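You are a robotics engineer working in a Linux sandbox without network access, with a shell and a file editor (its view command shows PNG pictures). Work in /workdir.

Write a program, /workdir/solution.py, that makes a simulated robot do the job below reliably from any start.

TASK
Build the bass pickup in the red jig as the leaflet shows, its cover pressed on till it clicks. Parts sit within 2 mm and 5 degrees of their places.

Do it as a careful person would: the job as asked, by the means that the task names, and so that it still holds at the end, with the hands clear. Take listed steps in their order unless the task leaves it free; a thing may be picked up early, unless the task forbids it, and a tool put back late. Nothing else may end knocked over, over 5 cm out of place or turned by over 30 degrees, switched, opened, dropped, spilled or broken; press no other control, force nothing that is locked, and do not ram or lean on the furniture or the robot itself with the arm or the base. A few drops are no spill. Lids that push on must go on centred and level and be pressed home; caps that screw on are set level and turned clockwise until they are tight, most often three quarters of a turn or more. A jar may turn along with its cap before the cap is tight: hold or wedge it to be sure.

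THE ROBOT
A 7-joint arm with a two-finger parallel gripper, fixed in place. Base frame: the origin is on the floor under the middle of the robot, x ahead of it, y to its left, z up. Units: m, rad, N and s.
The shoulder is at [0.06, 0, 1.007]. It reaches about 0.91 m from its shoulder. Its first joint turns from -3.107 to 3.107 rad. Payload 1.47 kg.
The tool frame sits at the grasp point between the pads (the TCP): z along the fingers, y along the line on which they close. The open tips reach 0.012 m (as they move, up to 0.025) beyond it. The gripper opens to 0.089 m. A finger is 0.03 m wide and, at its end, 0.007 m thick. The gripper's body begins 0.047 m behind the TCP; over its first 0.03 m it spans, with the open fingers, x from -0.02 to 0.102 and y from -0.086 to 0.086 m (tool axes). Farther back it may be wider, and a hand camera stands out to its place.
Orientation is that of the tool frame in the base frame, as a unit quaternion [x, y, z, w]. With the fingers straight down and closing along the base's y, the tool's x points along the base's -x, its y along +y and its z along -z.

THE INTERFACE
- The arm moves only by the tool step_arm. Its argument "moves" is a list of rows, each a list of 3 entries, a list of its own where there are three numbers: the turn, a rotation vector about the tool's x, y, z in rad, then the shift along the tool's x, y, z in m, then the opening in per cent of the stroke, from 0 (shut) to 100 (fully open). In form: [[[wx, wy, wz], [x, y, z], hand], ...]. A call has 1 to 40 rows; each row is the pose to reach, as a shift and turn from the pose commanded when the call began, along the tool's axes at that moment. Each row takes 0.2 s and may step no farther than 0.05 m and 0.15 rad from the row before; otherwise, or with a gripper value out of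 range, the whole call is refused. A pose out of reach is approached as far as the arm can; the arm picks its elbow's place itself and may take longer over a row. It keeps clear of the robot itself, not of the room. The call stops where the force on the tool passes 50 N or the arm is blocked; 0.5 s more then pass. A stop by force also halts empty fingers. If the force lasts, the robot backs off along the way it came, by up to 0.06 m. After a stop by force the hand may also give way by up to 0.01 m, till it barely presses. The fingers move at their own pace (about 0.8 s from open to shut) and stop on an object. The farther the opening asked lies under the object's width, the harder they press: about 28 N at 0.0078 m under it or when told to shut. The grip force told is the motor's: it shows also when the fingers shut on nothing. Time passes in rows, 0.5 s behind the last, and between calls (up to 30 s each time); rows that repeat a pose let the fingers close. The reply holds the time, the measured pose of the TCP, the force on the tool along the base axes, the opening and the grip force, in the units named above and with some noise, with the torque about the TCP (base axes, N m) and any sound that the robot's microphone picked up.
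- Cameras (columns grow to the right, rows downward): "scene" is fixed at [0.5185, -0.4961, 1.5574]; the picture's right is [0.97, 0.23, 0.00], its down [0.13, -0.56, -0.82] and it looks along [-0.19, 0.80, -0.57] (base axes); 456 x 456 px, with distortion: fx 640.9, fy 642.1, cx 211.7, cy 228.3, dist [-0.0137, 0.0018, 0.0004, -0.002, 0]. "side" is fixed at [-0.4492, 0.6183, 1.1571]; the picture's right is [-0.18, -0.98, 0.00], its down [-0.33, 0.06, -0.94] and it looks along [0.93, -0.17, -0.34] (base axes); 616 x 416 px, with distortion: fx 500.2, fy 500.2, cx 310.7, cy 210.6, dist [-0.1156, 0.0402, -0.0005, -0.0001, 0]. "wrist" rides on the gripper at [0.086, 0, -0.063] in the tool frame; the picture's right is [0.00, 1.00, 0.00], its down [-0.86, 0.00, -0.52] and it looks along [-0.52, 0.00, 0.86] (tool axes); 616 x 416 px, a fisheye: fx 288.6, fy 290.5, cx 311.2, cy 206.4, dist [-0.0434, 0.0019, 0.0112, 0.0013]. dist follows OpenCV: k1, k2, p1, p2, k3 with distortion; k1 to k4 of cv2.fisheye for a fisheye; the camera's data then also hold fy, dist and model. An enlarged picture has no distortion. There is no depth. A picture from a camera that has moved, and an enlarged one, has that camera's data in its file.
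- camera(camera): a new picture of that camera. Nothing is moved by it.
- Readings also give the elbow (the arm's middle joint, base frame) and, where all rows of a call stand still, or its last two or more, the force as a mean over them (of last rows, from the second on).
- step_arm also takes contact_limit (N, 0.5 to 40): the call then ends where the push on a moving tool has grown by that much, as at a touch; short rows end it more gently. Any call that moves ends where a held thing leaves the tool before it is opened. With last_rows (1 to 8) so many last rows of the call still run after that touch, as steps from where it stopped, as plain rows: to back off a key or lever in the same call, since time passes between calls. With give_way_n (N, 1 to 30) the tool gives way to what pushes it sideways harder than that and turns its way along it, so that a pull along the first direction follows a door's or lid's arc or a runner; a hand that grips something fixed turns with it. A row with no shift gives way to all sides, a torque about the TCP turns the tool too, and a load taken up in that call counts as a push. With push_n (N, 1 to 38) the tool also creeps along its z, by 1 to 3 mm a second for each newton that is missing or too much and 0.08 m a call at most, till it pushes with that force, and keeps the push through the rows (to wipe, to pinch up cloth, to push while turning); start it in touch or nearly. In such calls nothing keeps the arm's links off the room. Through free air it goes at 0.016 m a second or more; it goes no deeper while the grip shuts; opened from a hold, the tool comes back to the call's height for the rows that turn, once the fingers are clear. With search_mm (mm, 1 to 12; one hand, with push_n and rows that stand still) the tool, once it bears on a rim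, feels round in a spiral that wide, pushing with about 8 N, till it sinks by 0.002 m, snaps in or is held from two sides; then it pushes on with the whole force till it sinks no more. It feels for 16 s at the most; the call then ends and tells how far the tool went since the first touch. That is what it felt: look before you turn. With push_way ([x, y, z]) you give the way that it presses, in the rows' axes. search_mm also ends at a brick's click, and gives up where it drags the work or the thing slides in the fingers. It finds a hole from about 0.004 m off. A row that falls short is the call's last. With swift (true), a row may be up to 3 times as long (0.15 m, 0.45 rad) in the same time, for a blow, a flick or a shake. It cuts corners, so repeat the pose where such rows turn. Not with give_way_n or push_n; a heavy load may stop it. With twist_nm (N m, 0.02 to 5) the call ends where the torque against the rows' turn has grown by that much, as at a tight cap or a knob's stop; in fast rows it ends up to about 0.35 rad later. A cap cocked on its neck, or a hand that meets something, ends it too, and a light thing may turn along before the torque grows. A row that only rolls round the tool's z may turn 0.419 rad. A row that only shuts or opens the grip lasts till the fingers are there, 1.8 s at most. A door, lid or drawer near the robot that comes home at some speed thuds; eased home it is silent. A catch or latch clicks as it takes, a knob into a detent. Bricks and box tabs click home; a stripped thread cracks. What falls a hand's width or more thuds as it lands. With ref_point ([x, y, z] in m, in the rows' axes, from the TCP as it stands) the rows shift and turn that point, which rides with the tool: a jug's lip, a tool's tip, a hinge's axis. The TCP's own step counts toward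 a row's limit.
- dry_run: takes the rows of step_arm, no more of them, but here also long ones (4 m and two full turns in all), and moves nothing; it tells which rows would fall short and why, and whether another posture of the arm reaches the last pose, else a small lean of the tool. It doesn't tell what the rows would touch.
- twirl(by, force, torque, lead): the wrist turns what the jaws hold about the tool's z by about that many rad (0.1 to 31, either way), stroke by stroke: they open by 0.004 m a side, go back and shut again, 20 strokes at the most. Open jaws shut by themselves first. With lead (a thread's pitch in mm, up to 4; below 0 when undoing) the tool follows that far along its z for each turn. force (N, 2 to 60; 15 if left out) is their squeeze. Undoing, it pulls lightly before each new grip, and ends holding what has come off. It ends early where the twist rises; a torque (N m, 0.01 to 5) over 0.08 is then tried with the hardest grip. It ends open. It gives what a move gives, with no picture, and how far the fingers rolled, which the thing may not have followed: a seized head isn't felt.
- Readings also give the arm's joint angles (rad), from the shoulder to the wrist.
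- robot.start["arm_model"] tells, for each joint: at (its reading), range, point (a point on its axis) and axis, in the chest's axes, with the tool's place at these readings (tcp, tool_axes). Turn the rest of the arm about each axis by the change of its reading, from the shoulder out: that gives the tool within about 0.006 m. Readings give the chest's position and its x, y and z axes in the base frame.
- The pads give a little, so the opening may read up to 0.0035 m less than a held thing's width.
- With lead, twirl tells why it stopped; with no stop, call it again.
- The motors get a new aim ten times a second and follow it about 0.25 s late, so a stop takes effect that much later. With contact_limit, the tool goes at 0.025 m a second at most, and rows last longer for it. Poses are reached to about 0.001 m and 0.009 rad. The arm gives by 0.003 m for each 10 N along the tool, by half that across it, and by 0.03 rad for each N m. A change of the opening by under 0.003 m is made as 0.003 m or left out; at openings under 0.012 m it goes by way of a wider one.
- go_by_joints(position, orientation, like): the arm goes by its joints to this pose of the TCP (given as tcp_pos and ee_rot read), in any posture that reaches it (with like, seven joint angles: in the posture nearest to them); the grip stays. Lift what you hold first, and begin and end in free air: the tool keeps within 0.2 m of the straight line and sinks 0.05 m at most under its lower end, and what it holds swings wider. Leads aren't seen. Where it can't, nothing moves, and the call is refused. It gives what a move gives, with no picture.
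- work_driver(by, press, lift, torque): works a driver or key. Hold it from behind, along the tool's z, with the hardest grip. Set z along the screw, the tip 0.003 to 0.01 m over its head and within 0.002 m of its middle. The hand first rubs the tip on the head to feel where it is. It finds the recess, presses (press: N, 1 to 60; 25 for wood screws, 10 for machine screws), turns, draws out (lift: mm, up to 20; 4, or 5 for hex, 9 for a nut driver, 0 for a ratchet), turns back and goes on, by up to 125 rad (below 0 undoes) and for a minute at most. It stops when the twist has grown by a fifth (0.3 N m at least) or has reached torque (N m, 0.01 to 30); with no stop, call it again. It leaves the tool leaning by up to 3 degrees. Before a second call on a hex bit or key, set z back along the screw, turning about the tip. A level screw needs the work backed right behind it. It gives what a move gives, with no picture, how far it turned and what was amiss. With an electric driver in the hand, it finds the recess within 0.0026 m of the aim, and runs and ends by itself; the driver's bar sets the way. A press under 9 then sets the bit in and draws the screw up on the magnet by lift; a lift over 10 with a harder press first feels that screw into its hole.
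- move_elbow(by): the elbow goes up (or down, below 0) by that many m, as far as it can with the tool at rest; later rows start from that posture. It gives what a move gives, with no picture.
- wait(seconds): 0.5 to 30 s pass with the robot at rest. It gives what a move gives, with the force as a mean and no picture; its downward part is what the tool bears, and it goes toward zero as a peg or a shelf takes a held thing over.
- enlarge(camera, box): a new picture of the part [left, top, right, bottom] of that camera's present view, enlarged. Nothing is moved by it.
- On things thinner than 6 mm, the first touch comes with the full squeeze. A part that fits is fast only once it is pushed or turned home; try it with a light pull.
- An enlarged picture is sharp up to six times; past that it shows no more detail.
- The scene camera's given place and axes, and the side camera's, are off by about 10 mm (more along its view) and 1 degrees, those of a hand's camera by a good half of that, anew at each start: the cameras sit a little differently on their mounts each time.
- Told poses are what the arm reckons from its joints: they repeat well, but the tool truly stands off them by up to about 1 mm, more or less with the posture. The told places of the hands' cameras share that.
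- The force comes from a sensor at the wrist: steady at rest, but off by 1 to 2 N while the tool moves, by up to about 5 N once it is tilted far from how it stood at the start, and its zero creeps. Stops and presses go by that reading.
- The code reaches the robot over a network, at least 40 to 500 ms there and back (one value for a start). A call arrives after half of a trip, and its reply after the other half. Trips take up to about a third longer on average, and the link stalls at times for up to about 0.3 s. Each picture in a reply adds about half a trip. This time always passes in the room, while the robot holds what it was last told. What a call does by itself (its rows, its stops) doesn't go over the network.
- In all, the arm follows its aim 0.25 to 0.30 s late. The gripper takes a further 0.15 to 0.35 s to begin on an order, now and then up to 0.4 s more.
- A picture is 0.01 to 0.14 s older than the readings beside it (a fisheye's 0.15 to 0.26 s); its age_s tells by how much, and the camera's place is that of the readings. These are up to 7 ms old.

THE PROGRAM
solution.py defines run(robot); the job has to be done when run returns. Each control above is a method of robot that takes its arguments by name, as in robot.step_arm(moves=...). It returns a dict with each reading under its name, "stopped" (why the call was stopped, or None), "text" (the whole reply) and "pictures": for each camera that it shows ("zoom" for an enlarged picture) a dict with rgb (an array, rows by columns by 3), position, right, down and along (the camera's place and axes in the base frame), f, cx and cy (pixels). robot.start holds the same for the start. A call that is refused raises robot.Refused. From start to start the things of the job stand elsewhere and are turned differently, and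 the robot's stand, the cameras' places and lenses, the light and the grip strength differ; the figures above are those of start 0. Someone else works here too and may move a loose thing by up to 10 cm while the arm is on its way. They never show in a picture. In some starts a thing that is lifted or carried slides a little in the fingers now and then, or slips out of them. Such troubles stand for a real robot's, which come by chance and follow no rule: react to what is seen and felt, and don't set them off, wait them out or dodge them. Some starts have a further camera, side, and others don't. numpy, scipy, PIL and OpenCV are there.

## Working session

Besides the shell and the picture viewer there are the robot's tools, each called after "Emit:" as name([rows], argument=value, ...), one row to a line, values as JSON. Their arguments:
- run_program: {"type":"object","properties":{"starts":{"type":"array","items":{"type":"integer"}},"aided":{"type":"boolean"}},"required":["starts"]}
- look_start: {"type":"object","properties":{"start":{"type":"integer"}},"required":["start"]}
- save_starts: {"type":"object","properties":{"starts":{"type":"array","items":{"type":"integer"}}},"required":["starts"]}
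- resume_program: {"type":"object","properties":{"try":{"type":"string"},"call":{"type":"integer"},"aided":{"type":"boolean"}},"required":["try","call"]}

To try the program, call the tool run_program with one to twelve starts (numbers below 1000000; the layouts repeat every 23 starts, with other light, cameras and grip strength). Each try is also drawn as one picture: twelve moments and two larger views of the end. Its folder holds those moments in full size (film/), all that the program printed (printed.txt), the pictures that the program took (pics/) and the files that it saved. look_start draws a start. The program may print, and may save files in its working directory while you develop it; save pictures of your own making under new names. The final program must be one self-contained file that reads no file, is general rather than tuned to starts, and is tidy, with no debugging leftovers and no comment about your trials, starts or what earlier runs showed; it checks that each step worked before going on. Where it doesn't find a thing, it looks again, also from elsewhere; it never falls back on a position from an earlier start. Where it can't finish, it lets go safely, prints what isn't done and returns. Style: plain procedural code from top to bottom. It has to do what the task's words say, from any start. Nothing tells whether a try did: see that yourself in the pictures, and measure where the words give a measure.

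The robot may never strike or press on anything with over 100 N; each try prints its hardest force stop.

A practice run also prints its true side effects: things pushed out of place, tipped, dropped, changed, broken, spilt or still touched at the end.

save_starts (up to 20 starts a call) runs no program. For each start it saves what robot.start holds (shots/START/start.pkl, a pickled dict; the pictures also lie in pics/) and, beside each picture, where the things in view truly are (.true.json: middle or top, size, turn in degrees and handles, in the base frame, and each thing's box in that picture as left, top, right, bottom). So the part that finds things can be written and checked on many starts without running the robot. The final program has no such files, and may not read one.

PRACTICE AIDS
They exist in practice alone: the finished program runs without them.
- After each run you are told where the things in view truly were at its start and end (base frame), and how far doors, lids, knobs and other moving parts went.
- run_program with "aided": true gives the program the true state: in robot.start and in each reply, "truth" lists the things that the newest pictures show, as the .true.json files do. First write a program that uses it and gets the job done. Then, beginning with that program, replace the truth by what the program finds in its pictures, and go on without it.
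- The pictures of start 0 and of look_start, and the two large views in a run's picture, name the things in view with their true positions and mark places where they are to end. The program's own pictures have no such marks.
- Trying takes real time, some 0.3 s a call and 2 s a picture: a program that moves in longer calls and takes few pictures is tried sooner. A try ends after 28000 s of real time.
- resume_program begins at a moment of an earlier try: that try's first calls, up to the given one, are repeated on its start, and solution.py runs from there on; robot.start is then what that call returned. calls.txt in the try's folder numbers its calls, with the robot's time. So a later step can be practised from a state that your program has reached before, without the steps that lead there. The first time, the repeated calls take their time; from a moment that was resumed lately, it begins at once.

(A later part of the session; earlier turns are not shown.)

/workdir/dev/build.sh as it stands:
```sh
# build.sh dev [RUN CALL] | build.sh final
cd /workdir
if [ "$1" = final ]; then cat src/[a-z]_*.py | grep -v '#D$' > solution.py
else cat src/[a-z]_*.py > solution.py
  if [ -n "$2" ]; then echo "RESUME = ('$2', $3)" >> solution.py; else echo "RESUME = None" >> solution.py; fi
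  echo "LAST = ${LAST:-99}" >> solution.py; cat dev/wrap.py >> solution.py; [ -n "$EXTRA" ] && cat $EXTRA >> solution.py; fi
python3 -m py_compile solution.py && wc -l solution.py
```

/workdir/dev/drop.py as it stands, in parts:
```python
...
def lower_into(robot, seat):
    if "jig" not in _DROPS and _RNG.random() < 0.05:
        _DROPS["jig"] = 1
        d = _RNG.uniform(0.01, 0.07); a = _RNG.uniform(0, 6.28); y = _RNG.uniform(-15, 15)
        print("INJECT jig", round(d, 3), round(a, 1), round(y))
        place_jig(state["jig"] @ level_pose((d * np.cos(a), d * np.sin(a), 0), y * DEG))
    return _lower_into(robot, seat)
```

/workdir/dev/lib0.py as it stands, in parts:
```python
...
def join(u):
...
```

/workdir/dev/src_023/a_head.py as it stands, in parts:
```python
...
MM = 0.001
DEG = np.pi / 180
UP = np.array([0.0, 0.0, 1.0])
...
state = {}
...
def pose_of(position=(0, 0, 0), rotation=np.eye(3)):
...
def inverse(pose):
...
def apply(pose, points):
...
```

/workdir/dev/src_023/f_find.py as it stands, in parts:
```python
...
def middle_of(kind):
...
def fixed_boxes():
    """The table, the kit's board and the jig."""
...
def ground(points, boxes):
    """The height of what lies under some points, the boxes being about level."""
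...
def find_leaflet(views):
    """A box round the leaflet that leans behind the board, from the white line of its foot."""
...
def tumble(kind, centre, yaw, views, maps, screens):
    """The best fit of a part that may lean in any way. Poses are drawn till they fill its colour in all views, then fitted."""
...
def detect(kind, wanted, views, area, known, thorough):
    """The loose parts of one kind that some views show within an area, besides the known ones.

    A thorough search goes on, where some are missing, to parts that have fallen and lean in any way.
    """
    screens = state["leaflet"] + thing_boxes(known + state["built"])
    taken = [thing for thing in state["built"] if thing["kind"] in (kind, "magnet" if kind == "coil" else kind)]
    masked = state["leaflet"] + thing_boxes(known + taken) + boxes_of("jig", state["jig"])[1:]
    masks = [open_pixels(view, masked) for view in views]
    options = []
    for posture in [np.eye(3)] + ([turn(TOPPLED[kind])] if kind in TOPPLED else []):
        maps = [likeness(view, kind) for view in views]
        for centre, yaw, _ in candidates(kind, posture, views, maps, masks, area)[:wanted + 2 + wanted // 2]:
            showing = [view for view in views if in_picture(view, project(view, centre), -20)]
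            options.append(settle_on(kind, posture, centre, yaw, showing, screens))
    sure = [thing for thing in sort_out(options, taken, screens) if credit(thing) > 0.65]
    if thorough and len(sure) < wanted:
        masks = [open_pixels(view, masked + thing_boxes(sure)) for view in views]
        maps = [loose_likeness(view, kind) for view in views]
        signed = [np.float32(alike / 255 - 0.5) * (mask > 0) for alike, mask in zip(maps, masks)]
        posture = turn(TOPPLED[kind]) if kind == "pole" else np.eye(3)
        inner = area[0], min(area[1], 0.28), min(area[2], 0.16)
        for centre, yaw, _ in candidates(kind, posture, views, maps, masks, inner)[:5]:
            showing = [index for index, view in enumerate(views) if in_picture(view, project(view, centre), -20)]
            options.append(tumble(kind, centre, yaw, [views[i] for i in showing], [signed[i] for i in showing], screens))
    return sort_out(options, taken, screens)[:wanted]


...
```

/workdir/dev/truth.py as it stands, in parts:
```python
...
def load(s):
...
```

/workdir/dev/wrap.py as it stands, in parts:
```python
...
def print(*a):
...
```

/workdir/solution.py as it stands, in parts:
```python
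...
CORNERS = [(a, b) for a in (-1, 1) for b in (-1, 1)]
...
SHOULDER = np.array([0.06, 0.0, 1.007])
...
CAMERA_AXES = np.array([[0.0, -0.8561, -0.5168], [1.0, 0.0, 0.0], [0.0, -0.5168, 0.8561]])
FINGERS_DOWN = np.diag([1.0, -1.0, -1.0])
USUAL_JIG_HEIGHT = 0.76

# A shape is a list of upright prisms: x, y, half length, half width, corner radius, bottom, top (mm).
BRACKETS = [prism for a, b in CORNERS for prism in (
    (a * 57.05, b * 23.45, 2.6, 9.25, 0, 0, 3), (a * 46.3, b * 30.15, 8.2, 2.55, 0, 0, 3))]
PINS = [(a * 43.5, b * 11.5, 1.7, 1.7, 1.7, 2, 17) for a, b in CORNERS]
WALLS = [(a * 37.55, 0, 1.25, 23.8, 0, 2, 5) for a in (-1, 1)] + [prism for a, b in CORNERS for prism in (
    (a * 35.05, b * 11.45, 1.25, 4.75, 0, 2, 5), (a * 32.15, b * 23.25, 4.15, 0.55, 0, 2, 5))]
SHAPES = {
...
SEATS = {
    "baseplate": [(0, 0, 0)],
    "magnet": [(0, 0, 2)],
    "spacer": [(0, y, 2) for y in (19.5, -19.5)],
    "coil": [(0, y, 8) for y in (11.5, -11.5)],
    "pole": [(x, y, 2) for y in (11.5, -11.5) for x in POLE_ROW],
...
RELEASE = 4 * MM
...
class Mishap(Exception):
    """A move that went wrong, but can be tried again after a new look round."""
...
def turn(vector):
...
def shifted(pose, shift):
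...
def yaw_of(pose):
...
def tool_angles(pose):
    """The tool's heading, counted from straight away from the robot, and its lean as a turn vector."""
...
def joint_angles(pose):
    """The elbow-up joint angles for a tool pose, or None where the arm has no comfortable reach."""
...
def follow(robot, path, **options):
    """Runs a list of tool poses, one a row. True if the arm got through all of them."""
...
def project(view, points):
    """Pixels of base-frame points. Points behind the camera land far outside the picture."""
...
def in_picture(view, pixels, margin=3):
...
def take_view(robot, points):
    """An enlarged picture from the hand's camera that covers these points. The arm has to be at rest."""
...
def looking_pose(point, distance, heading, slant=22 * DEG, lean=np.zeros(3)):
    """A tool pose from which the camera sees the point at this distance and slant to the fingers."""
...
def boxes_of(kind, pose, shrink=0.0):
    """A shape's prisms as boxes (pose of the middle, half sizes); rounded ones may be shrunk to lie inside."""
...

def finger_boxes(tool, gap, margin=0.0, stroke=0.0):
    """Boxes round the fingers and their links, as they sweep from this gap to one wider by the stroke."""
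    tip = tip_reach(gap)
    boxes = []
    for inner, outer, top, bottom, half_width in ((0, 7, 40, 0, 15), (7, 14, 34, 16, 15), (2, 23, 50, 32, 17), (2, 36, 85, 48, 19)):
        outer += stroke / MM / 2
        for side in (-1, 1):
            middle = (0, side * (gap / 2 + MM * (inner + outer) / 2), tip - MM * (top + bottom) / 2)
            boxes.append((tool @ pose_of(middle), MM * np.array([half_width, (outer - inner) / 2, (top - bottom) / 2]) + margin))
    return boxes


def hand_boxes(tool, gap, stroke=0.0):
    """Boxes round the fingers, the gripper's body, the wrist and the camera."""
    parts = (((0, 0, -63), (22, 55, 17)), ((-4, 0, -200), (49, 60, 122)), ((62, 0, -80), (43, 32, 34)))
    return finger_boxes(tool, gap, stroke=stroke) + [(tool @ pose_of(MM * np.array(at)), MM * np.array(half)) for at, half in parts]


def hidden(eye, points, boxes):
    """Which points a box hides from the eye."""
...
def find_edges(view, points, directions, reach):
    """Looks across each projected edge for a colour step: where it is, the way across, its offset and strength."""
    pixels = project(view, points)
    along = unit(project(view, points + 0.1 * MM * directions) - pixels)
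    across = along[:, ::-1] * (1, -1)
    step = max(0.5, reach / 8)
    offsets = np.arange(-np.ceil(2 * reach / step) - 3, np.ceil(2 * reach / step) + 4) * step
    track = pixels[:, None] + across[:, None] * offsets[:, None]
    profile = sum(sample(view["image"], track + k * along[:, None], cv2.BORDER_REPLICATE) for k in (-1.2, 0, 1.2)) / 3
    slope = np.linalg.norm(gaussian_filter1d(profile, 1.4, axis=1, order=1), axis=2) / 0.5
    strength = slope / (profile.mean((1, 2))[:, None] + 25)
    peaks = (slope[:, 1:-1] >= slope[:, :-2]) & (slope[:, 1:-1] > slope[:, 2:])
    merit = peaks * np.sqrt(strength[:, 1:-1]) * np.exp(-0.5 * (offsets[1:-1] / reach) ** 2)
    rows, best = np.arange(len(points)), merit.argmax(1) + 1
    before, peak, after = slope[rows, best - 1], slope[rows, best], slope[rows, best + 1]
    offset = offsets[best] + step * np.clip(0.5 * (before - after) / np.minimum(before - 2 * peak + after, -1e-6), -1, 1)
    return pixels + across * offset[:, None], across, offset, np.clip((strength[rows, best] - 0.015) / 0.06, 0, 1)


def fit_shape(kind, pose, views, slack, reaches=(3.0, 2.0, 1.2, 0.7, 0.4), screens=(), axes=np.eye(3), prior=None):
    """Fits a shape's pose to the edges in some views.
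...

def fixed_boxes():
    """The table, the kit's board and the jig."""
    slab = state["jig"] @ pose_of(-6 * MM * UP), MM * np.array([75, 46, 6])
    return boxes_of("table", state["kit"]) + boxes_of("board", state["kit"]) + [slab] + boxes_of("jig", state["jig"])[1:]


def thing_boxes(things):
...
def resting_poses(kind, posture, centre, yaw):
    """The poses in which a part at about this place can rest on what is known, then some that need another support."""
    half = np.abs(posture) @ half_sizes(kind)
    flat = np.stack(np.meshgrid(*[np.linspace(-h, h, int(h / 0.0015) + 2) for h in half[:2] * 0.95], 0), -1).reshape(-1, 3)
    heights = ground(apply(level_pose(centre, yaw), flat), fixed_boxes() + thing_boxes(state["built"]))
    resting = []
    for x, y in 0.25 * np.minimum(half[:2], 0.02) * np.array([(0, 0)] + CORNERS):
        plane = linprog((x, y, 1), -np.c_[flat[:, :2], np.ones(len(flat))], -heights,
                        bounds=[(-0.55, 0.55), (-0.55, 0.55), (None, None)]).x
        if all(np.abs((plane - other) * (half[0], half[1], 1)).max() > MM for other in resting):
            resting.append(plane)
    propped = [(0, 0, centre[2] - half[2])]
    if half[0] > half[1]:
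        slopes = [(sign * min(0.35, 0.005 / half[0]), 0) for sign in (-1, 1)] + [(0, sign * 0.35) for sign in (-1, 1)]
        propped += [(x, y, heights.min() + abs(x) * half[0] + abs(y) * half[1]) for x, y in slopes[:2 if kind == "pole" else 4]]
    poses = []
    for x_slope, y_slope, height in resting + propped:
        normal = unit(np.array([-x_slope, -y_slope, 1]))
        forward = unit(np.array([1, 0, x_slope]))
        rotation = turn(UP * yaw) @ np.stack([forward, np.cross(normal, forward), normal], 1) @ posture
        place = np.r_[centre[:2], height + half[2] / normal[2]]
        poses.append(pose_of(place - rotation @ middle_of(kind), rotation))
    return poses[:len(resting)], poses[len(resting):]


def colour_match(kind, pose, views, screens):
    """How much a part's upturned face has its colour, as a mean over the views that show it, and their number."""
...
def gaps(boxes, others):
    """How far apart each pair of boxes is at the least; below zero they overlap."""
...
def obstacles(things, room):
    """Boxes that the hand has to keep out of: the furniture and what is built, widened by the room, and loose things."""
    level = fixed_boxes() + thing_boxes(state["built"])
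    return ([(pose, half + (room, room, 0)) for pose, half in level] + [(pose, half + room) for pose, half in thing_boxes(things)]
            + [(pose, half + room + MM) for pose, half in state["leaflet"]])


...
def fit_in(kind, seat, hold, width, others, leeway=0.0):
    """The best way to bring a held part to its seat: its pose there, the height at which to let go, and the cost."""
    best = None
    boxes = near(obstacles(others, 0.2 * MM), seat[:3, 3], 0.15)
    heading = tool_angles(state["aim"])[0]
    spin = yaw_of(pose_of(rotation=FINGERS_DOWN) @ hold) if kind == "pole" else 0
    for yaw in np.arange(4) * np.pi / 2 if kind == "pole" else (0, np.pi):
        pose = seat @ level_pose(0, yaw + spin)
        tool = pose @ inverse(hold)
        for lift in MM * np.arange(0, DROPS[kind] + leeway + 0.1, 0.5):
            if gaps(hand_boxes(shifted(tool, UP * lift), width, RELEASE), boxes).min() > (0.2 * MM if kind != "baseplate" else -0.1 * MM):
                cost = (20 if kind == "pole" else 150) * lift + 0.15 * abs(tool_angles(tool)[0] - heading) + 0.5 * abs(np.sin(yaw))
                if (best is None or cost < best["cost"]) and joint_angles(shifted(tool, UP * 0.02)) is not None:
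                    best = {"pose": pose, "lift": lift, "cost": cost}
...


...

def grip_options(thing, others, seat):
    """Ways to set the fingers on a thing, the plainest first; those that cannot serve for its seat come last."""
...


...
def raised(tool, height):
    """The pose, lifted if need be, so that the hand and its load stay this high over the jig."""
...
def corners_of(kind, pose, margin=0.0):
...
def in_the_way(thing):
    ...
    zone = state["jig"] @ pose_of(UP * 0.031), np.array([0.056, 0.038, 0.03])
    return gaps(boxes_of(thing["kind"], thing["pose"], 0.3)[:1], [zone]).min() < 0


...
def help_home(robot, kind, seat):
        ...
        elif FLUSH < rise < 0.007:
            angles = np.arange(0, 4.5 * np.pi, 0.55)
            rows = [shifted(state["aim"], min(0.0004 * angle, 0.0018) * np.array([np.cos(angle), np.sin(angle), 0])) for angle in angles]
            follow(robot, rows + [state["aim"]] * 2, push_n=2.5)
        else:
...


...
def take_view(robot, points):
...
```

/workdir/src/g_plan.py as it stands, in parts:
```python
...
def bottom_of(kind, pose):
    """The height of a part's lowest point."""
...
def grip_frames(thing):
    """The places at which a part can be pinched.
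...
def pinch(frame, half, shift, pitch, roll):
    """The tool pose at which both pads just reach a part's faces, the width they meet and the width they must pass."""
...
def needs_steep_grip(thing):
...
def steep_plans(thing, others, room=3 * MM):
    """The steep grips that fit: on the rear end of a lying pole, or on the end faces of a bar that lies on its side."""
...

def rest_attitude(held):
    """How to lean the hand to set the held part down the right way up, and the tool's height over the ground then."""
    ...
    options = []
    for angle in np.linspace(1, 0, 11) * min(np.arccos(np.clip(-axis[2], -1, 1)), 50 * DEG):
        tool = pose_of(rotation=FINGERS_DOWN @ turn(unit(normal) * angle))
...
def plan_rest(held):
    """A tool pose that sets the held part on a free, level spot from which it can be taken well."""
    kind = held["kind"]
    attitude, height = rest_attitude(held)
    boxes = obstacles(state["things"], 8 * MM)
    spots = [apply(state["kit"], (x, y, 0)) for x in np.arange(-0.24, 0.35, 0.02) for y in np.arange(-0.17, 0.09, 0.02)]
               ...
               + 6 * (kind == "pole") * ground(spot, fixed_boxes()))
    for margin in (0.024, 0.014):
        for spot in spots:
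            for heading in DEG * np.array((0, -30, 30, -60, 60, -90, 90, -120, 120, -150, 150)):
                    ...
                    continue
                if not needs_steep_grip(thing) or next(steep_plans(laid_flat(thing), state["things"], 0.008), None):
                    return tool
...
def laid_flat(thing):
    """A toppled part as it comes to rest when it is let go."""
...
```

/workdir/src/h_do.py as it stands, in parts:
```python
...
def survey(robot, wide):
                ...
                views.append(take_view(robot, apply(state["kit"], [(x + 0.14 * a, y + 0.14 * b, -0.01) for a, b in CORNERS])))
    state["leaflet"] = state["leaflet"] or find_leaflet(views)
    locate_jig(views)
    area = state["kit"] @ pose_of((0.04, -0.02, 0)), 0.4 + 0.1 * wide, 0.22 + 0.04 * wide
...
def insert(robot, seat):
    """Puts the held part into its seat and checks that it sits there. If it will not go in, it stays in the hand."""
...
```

Emit:
resume_program(try="025_start148", call=64)

```text
start 148: the program ran to its end; ended at 349 s after 83 calls; force stops 0; side effects: none; picture: runs/026_start148/film.png
truly, at the start (base frame, m): brass baseplate middle [0.017, 0.608, 0.76], turned -150.0 degrees; bar magnet middle [0.115, 0.694, 0.758], turned -45.0 degrees; wooden spacer middle [0.208, 0.447, 0.751], turned 154.0 degrees; wound coil middle [0.376, 0.454, 0.754], turned -45.0 degrees; wooden spacer middle [0.066, 0.748, 0.751], turned -155.0 degrees; wound coil middle [0.417, 0.495, 0.754], turned -45.0 degrees; steel pole piece middle [0.314, 0.665, 0.748], turned -121.0 degrees; steel pole piece middle [0.408, 0.545, 0.759], turned 58.0 degrees; steel pole piece middle [0.397, 0.328, 0.751], turned 147.0 degrees; steel pole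 piece middle [0.493, 0.355, 0.751], turned 138.0 degrees; steel pole piece middle [0.272, 0.458, 0.759], turned 64.0 degrees; steel pole piece middle [0.385, 0.573, 0.759], turned 163.0 degrees; steel pole piece middle [0.443, 0.412, 0.759], turned 163.0 degrees; steel pole piece middle [0.311, 0.269, 0.751], turned -33.0 degrees; white pickup cover middle [0.171, 0.751, 0.759], turned -45.0 degrees; short valve middle [0.69, 0.253, 0.786], turned -45.0 degrees
truly, at the end (base frame, m): brass baseplate middle [0.237, 0.562, 0.768], turned 135.0 degrees; bar magnet middle [0.238, 0.562, 0.765], turned -45.0 degrees; wooden spacer middle [0.208, 0.447, 0.751], turned 154.0 degrees; wound coil middle [0.376, 0.454, 0.754], turned -45.0 degrees; wooden spacer middle [0.067, 0.748, 0.751], turned -155.0 degrees; wound coil middle [0.417, 0.495, 0.754], turned -45.0 degrees; steel pole piece middle [0.314, 0.665, 0.748], turned -121.0 degrees; steel pole piece middle [0.408, 0.545, 0.759], turned 58.0 degrees; steel pole piece middle [0.397, 0.328, 0.751], turned 147.0 degrees; steel pole piece middle [0.493, 0.355, 0.751], turned 138.0 degrees; steel pole piece middle [0.272, 0.458, 0.759], turned 64.0 degrees; steel pole piece middle [0.385, 0.573, 0.759], turned 163.0 degrees; steel pole piece middle [0.443, 0.412, 0.759], turned 163.0 degrees; steel pole piece middle [0.311, 0.269, 0.751], turned -33.0 degrees; white pickup cover middle [0.171, 0.751, 0.759], turned -45.0 degrees; red pickup jig middle [0.237, 0.562, 0.755], turned -45.0 degrees
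[ 344.0|145|v25] Stopped, as LAST. Not done: spacer, coil, pole, cover, pressing the cover on.
```

```bash
cd /workdir; cat runs/026_start148/dev.txt | grep -v "  pole \[\|  coil \[\|  spacer \[\|  cover \[" | cut -c1-170
```

```text
[ 138.2|64|v0] === snapshot call 64 built 1
[ 145.6|68|v1] pick magnet [71.9  0.   0.   0.   4.8  5.5] cost 20.1 floor 6.8 support 0.94 match 0.99 moved [-0.2 -0.2 -0. ] [ 0.1 -0.1  0.3]
[ 151.9|70|v1]   closed: short -0.3 gap 72.0 of 71.9 force [-0.1, 0.2, 0.1] 27.6
[ 156.3|72|v2]   hold support 0.97 shift [ 0.1  0.  -0.3] [ 0.1  0.9 -0.1]
[ 163.9|74|v2] set down magnet [-119.7 -169.8  -16.7] up [ 0. -0.  1.] dz 0.6 [-0.1, 0.3, 0.2]
[ 175.3|81|v5] inspected magnet [-119.8 -169.7  -16.7] up [-0.01  0.    1.  ] merit 0.93 off [-0.   0.2 -0. ]
[ 182.3|83|v6] pick magnet None cost 0.0 floor 0.0 support 0.90 match 0.99 moved [-0.1 -0.2 -0. ] [-0.1  0.1 -0.1]
[ 188.2|85|v6]   closed: short 0.3 gap 72.0 of 71.9 force [0.2, 0.3, 0.2] 28.0
[ 199.6|89|v6] INJECT edge
[ 223.0|107|v14]   jig support 0.84 [ 0.2  0.1 -0. ] -0.0
[ 223.0|107|v14]    magnet [-111.9 -193.   -13.7] up -0.00 merit 0.85
[ 257.4|113|v17] inspected magnet [-112.2 -193.4  -14.4] up [0.   1.   0.01] merit 0.83 off [-0.4 -0.1 -0.6]
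[ 265.3|115|v18] pick magnet None cost 10.0 floor 0.0 support 0.86 match 0.99 moved [ 0.1 -0.6  0. ] [-0.2  0.1 -0.1]
[ 271.0|117|v18]   closed: short -0.3 gap 72.0 of 71.9 force [0.2, 0.4, -0.1] 28.0
[ 277.3|119|v19]   hold support 0.96 shift [0.2 0.  0.1] [-0.  -0.7 -0. ]
[ 284.0|121|v19] set down magnet [-120.1 -169.6  -13.7] up [ 0.    0.33 -0.95] dz 0.6 [-0.3, 0.1, 0.1]
[ 295.5|128|v22] inspected magnet [-121.  -168.2  -16.8] up [-0.  0.  1.] merit 0.92 off [ 0.4  1.7 -3.1]
[ 295.5|128|v22] --- again 128 built 1
[ 304.8|131|v23] pick magnet [12.3  0.   0.   0.   4.8  5.5] cost 0.2 floor 1.3 support 0.90 match 0.99 moved [ 0.6 -0.2 -0.1] [ 0.2  0.3 -0.1]
[ 310.7|133|v23]   closed: short -0.3 gap 12.5 of 12.3 force [0.0, -0.1, -0.1] 27.7
[ 316.0|136|v24]   hold support 0.93 shift [ 0.2  0.  -0.5] [-0.   0.3 -0.1]
[ 316.0|136|v24]   jig support 0.87 [0.1 0.  0.6] 0.0
[ 316.0|136|v24]   base baseplate support 0.84 [ 0.  -0.1  0. ] -0.2
[ 317.7|137|v24]   over [-0.2  0.3  6.7] lift 0.0
[ 319.8|138|v24]   down [-0.2  0.4  2.5] [-0.2, 0.0, -0.4] True
[ 332.6|139|v24]   search [ 0.6 -1.   0.3] [-0.7, 0.5, 0.6] t 12.8 stopped in row 3: it sank and bears agai
[ 335.4|141|v25]   jig support 0.84 [0.2 0.1 0.6] 0.0
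[ 335.4|141|v25]   base baseplate support 0.78 [ 0.6 -0.1  0. ] -0.0
[ 335.4|141|v25]   seated support 0.95 match 1.00 side 0.4 z 0.8..2.5
[ 342.8|144|v25]   touch 0.4
[ 344.0|145|v25] === snapshot call 145 built 2
[ 344.0|145|v25] Stopped, as LAST. Not done: spacer, coil, pole, cover, pressing the cover on.
[ 348.5|147|v25] real 404 cpu 40 views 25
```

```bash
cd /workdir; python3 - <<'EOF'
def sub(path, old, new, count=1):
    s=open(path).read()
    assert s.count(old)==count, (path, old, s.count(old))
    open(path,'w').write(s.replace(old,new))
G='src/g_plan.py'
sub(G,'def rest_attitude(held):','def rest_attitude(held, most_lean):')
sub(G,'''np.clip(-axis[2], -1, 1)), 50 * DEG):''','''np.clip(-axis[2], -1, 1)), most_lean):''')
sub(G,'''    attitude, height = rest_attitude(held)
''','')
sub(G,'''from which it can be taken well."""''','''from which it can be taken well, or else on any."""''')
sub(G,'''    for margin in (0.024, 0.014):
''','''    for margin, choosy in ((0.024, True), (0.014, True), (0.008, False)):
        attitude, height = rest_attitude(held, 50 * DEG * choosy)
''')
sub(G,'''                if not needs_steep_grip(thing) or next(steep_plans(laid_flat(thing), state["things"], 0.008), None):''',
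'''                if not (choosy and needs_steep_grip(thing)) or next(steep_plans(laid_flat(thing), state["things"], 0.008), None):''')
EOF
cat > dev/k10.py <<'EOF'
import sys,time; sys.path.insert(0,'/workdir/dev')
from lib import *
d=pickle.load(open('/workdir/runs/023_start145/log.pkl','rb')); state.clear(); state.update(d['state']); state['rims']={}
t=[t for t in d['views'][41]['things'] if t['kind']=='magnet'][0]
for shift in (-0.013,0):
  frame,half,*_=grip_frames(t)[0]; tool,w,_=pinch(frame,half,shift,0,0); tool=tool@pose_of(UP*0.0048)
  held={'kind':'magnet','hold':inverse(tool)@t['pose'],'width':w}; t0=time.time(); tool=plan_rest(held)
  print(w,(tool@held['hold'])[2,:3].round(2),'fall %.1f'%((bottom_of('magnet',tool@held['hold'])-ground(apply(tool@held['hold'],middle_of('magnet')),fixed_boxes()))/MM),time.time()-t0)
EOF
python3 dev/k10.py
```

```text
0.006 [-0.    0.71  0.71] fall 1.2 3.5619795322418213
0.006 [-0.    0.71  0.71] fall 1.2 3.495462656021118
```

```bash
cd /workdir; python3 - <<'EOF'
def sub(path, old, new, count=1):
    s=open(path).read()
    assert s.count(old)==count, (path, old, s.count(old))
    open(path,'w').write(s.replace(old,new))
F='src/f_find.py'
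sub(F,'''            options.append(tumble(kind, centre, yaw, [views[i] for i in showing], [signed[i] for i in showing], screens))
''','''            if showing:
                options.append(tumble(kind, centre, yaw, [views[i] for i in showing], [signed[i] for i in showing], screens))
''')
H='src/h_do.py'
sub(H,'''    state["leaflet"] = state["leaflet"] or find_leaflet(views)
''','''    if not views:
        raise Mishap("the kit cannot be looked over")
    state["leaflet"] = state["leaflet"] or find_leaflet(views)
''')
EOF
bash dev/build.sh final; awk 'length>125{print FILENAME": "FNR": "length}' solution.py | wc -l; awk 'length>125{print FNR": "$0}' solution.py; python3 -m pyflakes solution.py 2>&1 | head; python3 - <<'EOF'
import ast,re
src=open('/workdir/solution.py').read(); t=ast.parse(src)
names=[n.name for n in t.body if isinstance(n,(ast.FunctionDef,ast.ClassDef))]+[x.id for n in t.body if isinstance(n,ast.Assign) for x in n.targets]
used=[n.id for n in ast.walk(t) if isinstance(n,ast.Name) and isinstance(n.ctx,ast.Load)]
print('unused globals',[n for n in names if n not in used])
for f in t.body:
    if isinstance(f,ast.FunctionDef):
        st={n.id for n in ast.walk(f) if isinstance(n,ast.Name) and isinstance(n.ctx,ast.Store)}|{a.arg for a in f.args.args}
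        ld={n.id for n in ast.walk(f) if isinstance(n,ast.Name) and isinstance(n.ctx,ast.Load)}
        if st-ld-{'_'}: print(f.name,st-ld-{'_'})
        import builtins
        und=ld-st-set(names)-set(dir(builtins))-{'np','cv2','Rotation','least_squares','linprog','gaussian_filter1d'}-{a.arg for n in ast.walk(f) if isinstance(n,(ast.Lambda,ast.FunctionDef)) for a in n.args.args}
        if und: print('undefined?',f.name,und)
EOF
```

```text
1659 solution.py
35
71: BITES = {"baseplate": (3.2, 1.3), "magnet": (4.8, 2.5), "spacer": (4.3, 2.5), "coil": (7, 3), "pole": (8, 5), "cover": (13, 3)}
358:     for inner, outer, top, bottom, half_width in ((0, 7, 40, 0, 15), (7, 14, 34, 16, 15), (2, 23, 50, 32, 17), (2, 36, 85, 48, 19)):
362:             boxes.append((tool @ pose_of(middle), MM * np.array([half_width, (outer - inner) / 2, (top - bottom) / 2]) + margin))
369:     return finger_boxes(tool, gap, stroke=stroke) + [(tool @ pose_of(MM * np.array(at)), MM * np.array(half)) for at, half in parts]
526:     fits = [fit_shape("jig", shifted(rough, sight * far), [view], (20, 20, 20, 1.5, 1.5, 5), (5, 4, 3, 2, 1.2, 0.7, 0.4, 0.4))
572:         pixels = [project(dict(one["view"], camera=one["view"]["tool"] @ mount), apply(pose, one["points"])) for one in sightings]
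680:         distance = ((red - green - warm) / warm_spread) ** 2 + ((blue - green - cool) / cool_spread) ** 2 + (outside / 0.1) ** 2
681:         glare = (image[..., 1] > 240) * (kind in ("baseplate", "pole")) | (brightness > 0.2) * (blue - green > 0.15) * (kind == "pole")
785:         propped += [(x, y, heights.min() + abs(x) * half[0] + abs(y) * half[1]) for x, y in slopes[:2 if kind == "pole" else 4]]
814:         seen = in_picture(view, pixels) & ~hidden(view["camera"][:3, 3], points, finger_boxes(view["tool"], view["gap"]) + screens)
841:     """The best fit of a part that may lean in any way. Poses are drawn till they fill its colour in all views, then fitted."""
875:         if colour_match(thing["kind"], thing["pose"], thing["views"], screens + thing_boxes(chosen))[1] > 0.5 * thing["count"]:
911:     return gaps(boxes_of(thing["kind"], thing["pose"], 0.3)[:1], boxes_of(other["kind"], other["pose"], 0.3)[:1]).min() < -1.5 * MM
930:     return ([(pose, half + (room, room, 0)) for pose, half in level] + [(pose, half + room) for pose, half in thing_boxes(things)]
966:         grips = [(centre, rotation @ turn(UP * yaw), half * (0, 1, 0.93), bites, 0, True) for yaw in np.arange(0, np.pi, 15 * DEG)]
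979:             grips += [(apply(pose, MM * np.array([x, 0, 11])), rotation, MM * np.array([0, 13.2, 5]), (8.5, 5), 1.5, True) for x in (-43.5, 43.5)]
1012:             if gaps(hand_boxes(shifted(tool, UP * lift), width, RELEASE), boxes).min() > (0.2 * MM if kind != "baseplate" else -0.1 * MM):
1013:                 cost = (20 if kind == "pole" else 150) * lift + 0.15 * abs(tool_angles(tool)[0] - heading) + 0.5 * abs(np.sin(yaw))
1052:         own = boxes_of("baseplate", thing["pose"])[:1] + boxes_of("baseplate", thing["pose"])[5:] if half[0] == 0 and not standing else []
1053:         shifts = (0, 4, -4, 7, -7, 10, -10, 13, -13, 14.7, -14.7) if half[0] < 0.02 else (0, 4, -4, 8, -8, 13, -13, 20, -20, 28, -28, 36, -36, 44, -44)
1054:         for shift in MM * np.array([shift for shift in shifts if abs(shift) * MM < half[0] + (0.012 if half[0] else 0.0105)]):
1059:                     options += [(cost + penalty + 20 * (not hopeful), hopeful, frame, half, bites, shift, pitch, roll, spare, boxes + own)
1122:     spots.sort(key=lambda spot: abs(np.linalg.norm((spot - SHOULDER)[:2]) - 0.53) + 0.4 * np.linalg.norm(spot - state["jig"][:3, 3])
1137:                 if gaps(hand_boxes(shifted(tool, UP * MM), held["width"], RELEASE), boxes).min() < 0 or joint_angles(tool) is None:
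1139:                 if not (choosy and needs_steep_grip(thing)) or next(steep_plans(laid_flat(thing), state["things"], 0.008), None):
1217:         pose = looking_pose(point, distance, heading * DEG, 20 * DEG, lean * DEG * np.array([np.sin(toward), -np.cos(toward), 0]))
1225:     return [seat for seat in SEATS[kind] if not any((thing["kind"], thing["seat"]) == (kind, seat) for thing in state["built"])]
1263:                 views.append(take_view(robot, apply(state["kit"], [(x + 0.14 * a, y + 0.14 * b, -0.01) for a, b in CORNERS])))
1334:     """The plan for a part that is in the way, or else for the easiest of this kind. Doubtful ones get a closer look first."""
1374:     rows = [shifted(tool, back * height) for height in np.r_[0.025, 0.016, np.arange(0.012, 0.0041, -0.002), np.arange(0.003, -sink - 1e-4, -0.001)]]
1420:         seen, support = fit_shape(base["kind"], change @ base["pose"], [view], (0.6, 0.6, 0.1, 0.1, 0.1, 0.6), (1.5, 1, 0.7, 0.4, 0.4), screens)
1432:     fits = [fit_shape(kind, shifted(home, UP * height), [view], slack, screens=screens, axes=home[:3, :3]) for height in (0, 0.003)]
1465:             rows = [shifted(state["aim"], min(0.0004 * angle, 0.0018) * np.array([np.cos(angle), np.sin(angle), 0])) for angle in angles]
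1486:     view = take_view(robot, np.r_[corners_of("baseplate", state["jig"], 0.008), corners_of(kind, state["tool"] @ held["hold"], 0.004)])
1582:     """Fills a free seat of this kind. A part that lies badly or in the way is instead set down elsewhere, for a better grip."""
python3.13: No module named pyflakes
unused globals ['run']
undefined? follow {'options'}
undefined? move {'options'}
undefined? push_down {'options'}
undefined? fit_mount {'misfits', 'unpack'}
undefined? build {'mishap'}
undefined? run {'trouble'}
```

```bash
cd /workdir; rm -rf dev/src_pre; cp -r src dev/src_pre; python3 - <<'EOF'
import glob
def sub(old, new):
    hits=[p for p in glob.glob('src/*.py') if old in open(p).read()]
    assert len(hits)==1 and open(hits[0]).read().count(old)==1, (old, hits)
    s=open(hits[0]).read(); open(hits[0],'w').write(s.replace(old,new))
sub('''BITES = {"baseplate": (3.2, 1.3), "magnet": (4.8, 2.5), "spacer": (4.3, 2.5), "coil": (7, 3), "pole": (8, 5), "cover": (13, 3)}''',
'''BITES = {"baseplate": (3.2, 1.3), "magnet": (4.8, 2.5), "spacer": (4.3, 2.5),
         "coil": (7, 3), "pole": (8, 5), "cover": (13, 3)}''')
sub('''FINGERS_DOWN = np.diag([1.0, -1.0, -1.0])
USUAL_JIG_HEIGHT = 0.76
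''','''FINGERS_DOWN = np.diag([1.0, -1.0, -1.0])
# A finger's parts (mm): inner and outer face from the pad, top and bottom from the tip, half width.
FINGER_PARTS = ((0, 7, 40, 0, 15), (7, 14, 34, 16, 15), (2, 23, 50, 32, 17), (2, 36, 85, 48, 19))
# The gripper's body, the wrist and the camera (mm, tool axes): middle and half sizes.
HAND_PARTS = (((0, 0, -63), (22, 55, 17)), ((-4, 0, -200), (49, 60, 122)), ((62, 0, -80), (43, 32, 34)))

# The height at which the jig is first looked for; its true height is then seen and felt.
BENCH_HEIGHT = 0.76
''')
for p in glob.glob('src/*.py'):
    s=open(p).read(); open(p,'w').write(s.replace('USUAL_JIG_HEIGHT','BENCH_HEIGHT'))
sub('''def finger_boxes(tool, gap, margin=0.0, stroke=0.0):''','''def finger_boxes(tool, gap, margin=0.0, stroke=0.0):''')
sub('''in ((0, 7, 40, 0, 15), (7, 14, 34, 16, 15), (2, 23, 50, 32, 17), (2, 36, 85, 48, 19)):
        outer += stroke / MM / 2
''','''in FINGER_PARTS:
        outer += stroke / MM / 2
        half = MM * np.array([half_width, (outer - inner) / 2, (top - bottom) / 2]) + margin
''')
sub('''boxes.append((tool @ pose_of(middle), MM * np.array([half_width, (outer - inner) / 2, (top - bottom) / 2]) + margin))''','''boxes.append((tool @ pose_of(middle), half))''')
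sub('''    parts = (((0, 0, -63), (22, 55, 17)), ((-4, 0, -200), (49, 60, 122)), ((62, 0, -80), (43, 32, 34)))
    return finger_boxes(tool, gap, stroke=stroke) + [(tool @ pose_of(MM * np.array(at)), MM * np.array(half)) for at, half in parts]''',
'''    body = [(tool @ pose_of(MM * np.array(middle)), MM * np.array(half)) for middle, half in HAND_PARTS]
    return finger_boxes(tool, gap, stroke=stroke) + body''')
sub('''    fits = [fit_shape("jig", shifted(rough, sight * far), [view], (20, 20, 20, 1.5, 1.5, 5), (5, 4, 3, 2, 1.2, 0.7, 0.4, 0.4))
            for far in (-0.03, -0.015, 0, 0.015, 0.03)]''','''    slack, reaches = (20, 20, 20, 1.5, 1.5, 5), (5, 4, 3, 2, 1.2, 0.7, 0.4, 0.4)
    fits = [fit_shape("jig", shifted(rough, sight * far), [view], slack, reaches) for far in (-0.03, -0.015, 0, 0.015, 0.03)]''')
sub('''        pixels = [project(dict(one["view"], camera=one["view"]["tool"] @ mount), apply(pose, one["points"])) for one in sightings]
''','''        pixels = [project(dict(one["view"], camera=one["view"]["tool"] @ mount), apply(pose, one["points"]))
                  for one in sightings]
''')
sub('''        distance = ((red - green - warm) / warm_spread) ** 2 + ((blue - green - cool) / cool_spread) ** 2 + (outside / 0.1) ** 2
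        glare = (image[..., 1] > 240) * (kind in ("baseplate", "pole")) | (brightness > 0.2) * (blue - green > 0.15) * (kind == "pole")
''','''        distance = ((red - green - warm) / warm_spread) ** 2 + ((blue - green - cool) / cool_spread) ** 2
        distance += (outside / 0.1) ** 2
        glare = (image[..., 1] > 240) * (kind in ("baseplate", "pole"))
        glare |= (brightness > 0.2) * (blue - green > 0.15) * (kind == "pole")
''')
sub('''        slopes = [(sign * min(0.35, 0.005 / half[0]), 0) for sign in (-1, 1)] + [(0, sign * 0.35) for sign in (-1, 1)]
        propped += [(x, y, heights.min() + abs(x) * half[0] + abs(y) * half[1]) for x, y in slopes[:2 if kind == "pole" else 4]]
''','''        slopes = [(sign * min(0.35, 0.005 / half[0]), 0) for sign in (-1, 1)] + [(0, -0.35), (0, 0.35)] * (kind != "pole")
        propped += [(x, y, heights.min() + abs(x) * half[0] + abs(y) * half[1]) for x, y in slopes]
''')
sub('''        pixels = project(view, points)
        seen = in_picture(view, pixels) & ~hidden(view["camera"][:3, 3], points, finger_boxes(view["tool"], view["gap"]) + screens)
''','''        pixels, boxes = project(view, points), finger_boxes(view["tool"], view["gap"]) + screens
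        seen = in_picture(view, pixels) & ~hidden(view["camera"][:3, 3], points, boxes)
''')
sub('''"""The best fit of a part that may lean in any way. Poses are drawn till they fill its colour in all views, then fitted."""''',
'''"""The best fit of a part that may lean in any way: poses are drawn till they cover its colour, then fitted."""''')
sub('''        if colour_match(thing["kind"], thing["pose"], thing["views"], screens + thing_boxes(chosen))[1] > 0.5 * thing["count"]:
''','''        count = colour_match(thing["kind"], thing["pose"], thing["views"], screens + thing_boxes(chosen))[1]
        if count > 0.5 * thing["count"]:
''')
sub('''    return gaps(boxes_of(thing["kind"], thing["pose"], 0.3)[:1], boxes_of(other["kind"], other["pose"], 0.3)[:1]).min() < -1.5 * MM''',
'''    return gaps([core_of(thing)], [core_of(other)]).min() < -1.5 * MM''')
sub('''    return gaps(boxes_of(thing["kind"], thing["pose"], 0.3)[:1], [zone]).min() < 0''','''    return gaps([core_of(thing)], [zone]).min() < 0''')
sub('''def fixed_boxes():''','''def core_of(thing):
    """A box inside a thing's main body."""
    return boxes_of(thing["kind"], thing["pose"], 0.3)[0]


def fixed_boxes():''')
sub('''    level = fixed_boxes() + thing_boxes(state["built"])
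    return ([(pose, half + (room, room, 0)) for pose, half in level] + [(pose, half + room) for pose, half in thing_boxes(things)]
''','''    return ([(pose, half + (room, room, 0)) for pose, half in fixed_boxes() + thing_boxes(state["built"])]
            + [(pose, half + room) for pose, half in thing_boxes(things)]
''')
sub('''        grips = [(centre, rotation @ turn(UP * yaw), half * (0, 1, 0.93), bites, 0, True) for yaw in np.arange(0, np.pi, 15 * DEG)]''',
'''        grips = [(centre, rotation @ turn(UP * yaw), half * (0, 1, 0.93), bites, 0, True)
                 for yaw in np.arange(0, np.pi, 15 * DEG)]''')
sub('''            grips += [(apply(pose, MM * np.array([x, 0, 11])), rotation, MM * np.array([0, 13.2, 5]), (8.5, 5), 1.5, True) for x in (-43.5, 43.5)]''',
'''            pin_pairs = apply(pose, MM * np.array([(-43.5, 0, 11), (43.5, 0, 11)]))
            grips += [(place, rotation, MM * np.array([0, 13.2, 5]), (8.5, 5), 1.5, True) for place in pin_pairs]''')
sub('''    spin = yaw_of(pose_of(rotation=FINGERS_DOWN) @ hold) if kind == "pole" else 0
''','''    spin = yaw_of(pose_of(rotation=FINGERS_DOWN) @ hold) if kind == "pole" else 0
    clearance = -0.1 * MM if kind == "baseplate" else 0.2 * MM
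''')
sub('''.min() > (0.2 * MM if kind != "baseplate" else -0.1 * MM):
                cost = (20 if kind == "pole" else 150) * lift + 0.15 * abs(tool_angles(tool)[0] - heading) + 0.5 * abs(np.sin(yaw))
''','''.min() > clearance:
                turning = 0.15 * abs(tool_angles(tool)[0] - heading) + 0.5 * abs(np.sin(yaw))
                cost = (20 if kind == "pole" else 150) * lift + turning
''')
sub('''        own = boxes_of("baseplate", thing["pose"])[:1] + boxes_of("baseplate", thing["pose"])[5:] if half[0] == 0 and not standing else []
        shifts = (0, 4, -4, 7, -7, 10, -10, 13, -13, 14.7, -14.7) if half[0] < 0.02 else (0, 4, -4, 8, -8, 13, -13, 20, -20, 28, -28, 36, -36, 44, -44)
        for shift in MM * np.array([shift for shift in shifts if abs(shift) * MM < half[0] + (0.012 if half[0] else 0.0105)]):
            for pitch in DEG * np.array((0, 6, -6, 12, -12, 18, -18, 24, -24, 32, 40, 48)):
                for roll in DEG * np.array((0,) if standing else (0, 7, -7, 14, -14)):
                    hopeful = suits and roll == 0 and seat is not None
                    cost = extra + 60 * abs(shift) + 6 * abs(pitch) + 30 * abs(roll)
                    options += [(cost + penalty + 20 * (not hopeful), hopeful, frame, half, bites, shift, pitch, roll, spare, boxes + own)
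''','''        plate = thing_boxes([thing]) if half[0] == 0 and not standing else []
        plate = plate[:1] + plate[1 + len(PINS):]
        shifts = MM * either_way((4, 7, 10, 13, 14.7) if half[0] < 0.02 else (4, 8, 13, 20, 28, 36, 44))
        for shift in shifts[np.abs(shifts) < half[0] + (0.012 if half[0] else 0.0105)]:
            for pitch in DEG * np.r_[either_way((6, 12, 18, 24)), 32, 40, 48]:
                for roll in DEG * either_way(() if standing else (7, 14)):
                    hopeful = suits and roll == 0 and seat is not None
                    cost = extra + 60 * abs(shift) + 6 * abs(pitch) + 30 * abs(roll) + 20 * (not hopeful)
                    options += [(cost + penalty, hopeful, frame, half, bites, shift, pitch, roll, spare, boxes + plate)
''')
sub('''def grip_options(thing, others, seat):''','''def either_way(sizes):
    return np.array([0] + [sign * size for size in sizes for sign in (1, -1)])


def grip_options(thing, others, seat):''')
sub('''    spots.sort(key=lambda spot: abs(np.linalg.norm((spot - SHOULDER)[:2]) - 0.53) + 0.4 * np.linalg.norm(spot - state["jig"][:3, 3])
               + 6 *''','''    spots.sort(key=lambda spot: abs(np.linalg.norm((spot - SHOULDER)[:2]) - 0.53)
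               + 0.4 * np.linalg.norm(spot - state["jig"][:3, 3]) + 6 *''')
sub('''                if gaps(hand_boxes(shifted(tool, UP * MM), held["width"], RELEASE), boxes).min() < 0 or joint_angles(tool) is None:
                    continue
                if not (choosy and needs_steep_grip(thing)) or next(steep_plans(laid_flat(thing), state["things"], 0.008), None):
''','''                hand = hand_boxes(shifted(tool, UP * MM), held["width"], RELEASE)
                if gaps(hand, boxes).min() < 0 or joint_angles(tool) is None:
                    continue
                if not (choosy and needs_steep_grip(thing)) or any(steep_plans(laid_flat(thing), state["things"], 0.008)):
''')
sub('''        pose = looking_pose(point, distance, heading * DEG, 20 * DEG, lean * DEG * np.array([np.sin(toward), -np.cos(toward), 0]))
        pose = raised(pose, 0.036)
''','''        axis = np.array([np.sin(toward), -np.cos(toward), 0])
        pose = raised(looking_pose(point, distance, heading * DEG, 20 * DEG, lean * DEG * axis), 0.036)
''')
sub('''    return [seat for seat in SEATS[kind] if not any((thing["kind"], thing["seat"]) == (kind, seat) for thing in state["built"])]''',
'''    taken = [thing["seat"] for thing in state["built"] if thing["kind"] == kind]
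    return [seat for seat in SEATS[kind] if seat not in taken]''')
sub('''                views.append(take_view(robot, apply(state["kit"], [(x + 0.14 * a, y + 0.14 * b, -0.01) for a, b in CORNERS])))''',
'''                patch = [(x + 0.14 * a, y + 0.14 * b, -0.01) for a, b in CORNERS]
                views.append(take_view(robot, apply(state["kit"], patch)))''')
sub('''"""The plan for a part that is in the way, or else for the easiest of this kind. Doubtful ones get a closer look first."""''',
'''"""The plan for a part that is in the way, or else for the easiest of this kind. Doubtful ones get a closer look."""''')
sub('''    rows = [shifted(tool, back * height) for height in np.r_[0.025, 0.016, np.arange(0.012, 0.0041, -0.002), np.arange(0.003, -sink - 1e-4, -0.001)]]''',
'''    heights = np.r_[0.025, 0.016, np.arange(0.012, 0.0041, -0.002), np.arange(0.003, -sink - 1e-4, -0.001)]
    rows = [shifted(tool, back * height) for height in heights]''')
sub('''        seen, support = fit_shape(base["kind"], change @ base["pose"], [view], (0.6, 0.6, 0.1, 0.1, 0.1, 0.6), (1.5, 1, 0.7, 0.4, 0.4), screens)''',
'''        slack, reaches = (0.6, 0.6, 0.1, 0.1, 0.1, 0.6), (1.5, 1, 0.7, 0.4, 0.4)
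        seen, support = fit_shape(base["kind"], change @ base["pose"], [view], slack, reaches, screens)''')
sub('''    fits = [fit_shape(kind, shifted(home, UP * height), [view], slack, screens=screens, axes=home[:3, :3]) for height in (0, 0.003)]''',
'''    fits = [fit_shape(kind, shifted(home, UP * height), [view], slack, screens=screens, axes=home[:3, :3])
            for height in (0, 0.003)]''')
sub('''            angles = np.arange(0, 4.5 * np.pi, 0.55)
            rows = [shifted(state["aim"], min(0.0004 * angle, 0.0018) * np.array([np.cos(angle), np.sin(angle), 0])) for angle in angles]
            follow(robot, rows + [state["aim"]] * 2, push_n=2.5)''',
'''            spiral = [turn(UP * angle)[:, 0] * min(0.0004 * angle, 0.0018) for angle in np.arange(0, 4.5 * np.pi, 0.55)]
            follow(robot, [shifted(state["aim"], shift) for shift in spiral] + [state["aim"]] * 2, push_n=2.5)''')
sub('''    view = take_view(robot, np.r_[corners_of("baseplate", state["jig"], 0.008), corners_of(kind, state["tool"] @ held["hold"], 0.004)])''',
'''    view = take_view(robot, np.r_[corners_of("baseplate", state["jig"], 0.008),
                                  corners_of(kind, state["tool"] @ held["hold"], 0.004)])''')
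sub('''"""Fills a free seat of this kind. A part that lies badly or in the way is instead set down elsewhere, for a better grip."""''',
'''"""Fills a free seat of this kind. A part that lies badly or in the way is instead set down for a better grip."""''')
EOF
bash dev/build.sh final; awk 'length>125{print FNR": "$0}' solution.py; cat dev/evalplan.py | head -30
```

```text
1691 solution.py
import sys,time; sys.path.insert(0,'/workdir/dev')
from lib import *
for k in [int(a) for a in sys.argv[1:]]:
    survey(k); d=pickle.load(open(f'/tmp/det{k}.pkl','rb')); state['leaflet']=d[-1]; state['things']=[t for t in d[:-1]]; state['built']=[]; t0=time.time(); out=[]
    for kind,seat in STEPS:
        sp=seat_pose(seat); plans=[]
        c=[t for t in state['things'] if t['kind']==kind and (t['merit']>0.55 or k not in (14,15) and t['merit']>0.43)]
        for t in sorted(c,key=lambda t:not upright(t)):
            state['held']=t
            p=plan_grip(t,sp,[o for o in state['things'] if o is not t])
            if p: plans.append(p)
            if p and p['cost']<3.5: break
        if not plans: out.append(kind+' NONE'); t=c[0]
        else:
            p=min(plans,key=lambda p:p['cost']); t=p['thing']
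            if p['cost']>3.5: out.append('%s c%.0f %s %s'%(kind[:4],p['cost'],'' if p['direct'] else 'RELAY',p['info'] if 'info' in p else 'steep'))
        state['things']=[o for o in state['things'] if o is not t]; state['built'].append({'kind':kind,'pose':sp})
    print(k,'%.0fs'%(time.time()-t0),'; '.join(' '.join(o.split()) for o in out),flush=True)
```

```bash
cd /workdir; cat > dev/equiv.py <<'EOF'
import sys,glob,pickle,copy,numpy as np
def load(dirn):
    S={}; exec(compile(''.join(l for f in sorted(glob.glob(dirn+'/[a-z]_*.py')) for l in open(f) if not l.rstrip().endswith('#D')),'sol','exec'),S); return S
A,B=load('/workdir/dev/src_pre'),load('/workdir/src')
for run in sys.argv[1:]:
    d=pickle.load(open('/workdir/runs/%s/log.pkl'%run,'rb')); snaps=d['snaps']; keys=sorted(snaps)
    worst=0; n=0
    for c in keys[1:8:3]:
        out=[]
        for S in (A,B):
            S['state'].clear(); S['state'].update(copy.deepcopy(snaps[c])); S['state']['rims']={}; r=[]
            for t in S['state']['things'][:7]:
                p=S['plan_grip'](t,S['seat_pose'](S['SEATS'][t['kind']][0]),S['others_than'](t))
                r.append(np.r_[p['tool'].ravel(),p['cost'],p['opening'],p['direct']] if p else np.zeros(19))
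            r.append(np.r_[S['plan_rest']({'kind':t['kind'],'hold':S['inverse'](p['tool'])@t['pose'],'width':p['width']}).ravel(),0,0,0])
            out.append(np.array(r))
        worst=max(worst,np.abs(out[0]-out[1]).max()); n+=len(out[0])
    out=[]
    for S in (A,B):
        S['state'].clear(); S['state'].update(copy.deepcopy(snaps[keys[1]])); st=S['state']; st.update(rims={},built=[],blanks=[])
        views=[dict(v,image=v['image'].astype(np.float32)) for v in d['views'] if v['call']>keys[0]][:8]; found=[]
        for kind in S['LOOKING_ORDER']: found+=S['detect'](kind,len(S['SEATS'][kind]),views,(st['kit']@S['pose_of']((0.04,-0.02,0)),0.4,0.22),found,False)
        t=found[1]; p=S['plan_grip'](t,S['seat_pose']((0,0,0)),[f for f in found if f is not t])
        out.append(np.array([f['pose'] for f in found]+[p['tool']]))
    print(run,n,'plans differ by',worst,'detections',out[0].shape,np.abs(out[0]-out[1]).max())
EOF
(python3 dev/equiv.py 023_start139 023_start151 > /tmp/k1.txt 2>&1 & python3 dev/equiv.py 023_start157 023_start148 > /tmp/k2.txt 2>&1; wait); cat /tmp/k1.txt /tmp/k2.txt
```

```text
023_start139 24 plans differ by 0 detections (16, 4, 4) 0.0
023_start151 24 plans differ by 0 detections (16, 4, 4) 0.0
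023_start157 24 plans differ by 0 detections (16, 4, 4) 0.0
023_start148 24 plans differ by 0 detections (16, 4, 4) 0.0
```

```bash
cd /workdir; sed -i 's/^_RATE = .*/_RATE = {"baseplate": 0.45, "magnet": 0.45, "spacer": 0.25, "coil": 0.3, "pole": 0.15, "cover": 0.4}/; s/_RNG.random() < 0.05/_RNG.random() < 0.02/' dev/drop.py; EXTRA=dev/drop.py bash dev/build.sh dev; rm -rf dev/src_pre; cp -r src dev/src_027
```

```text
1815 solution.py
```

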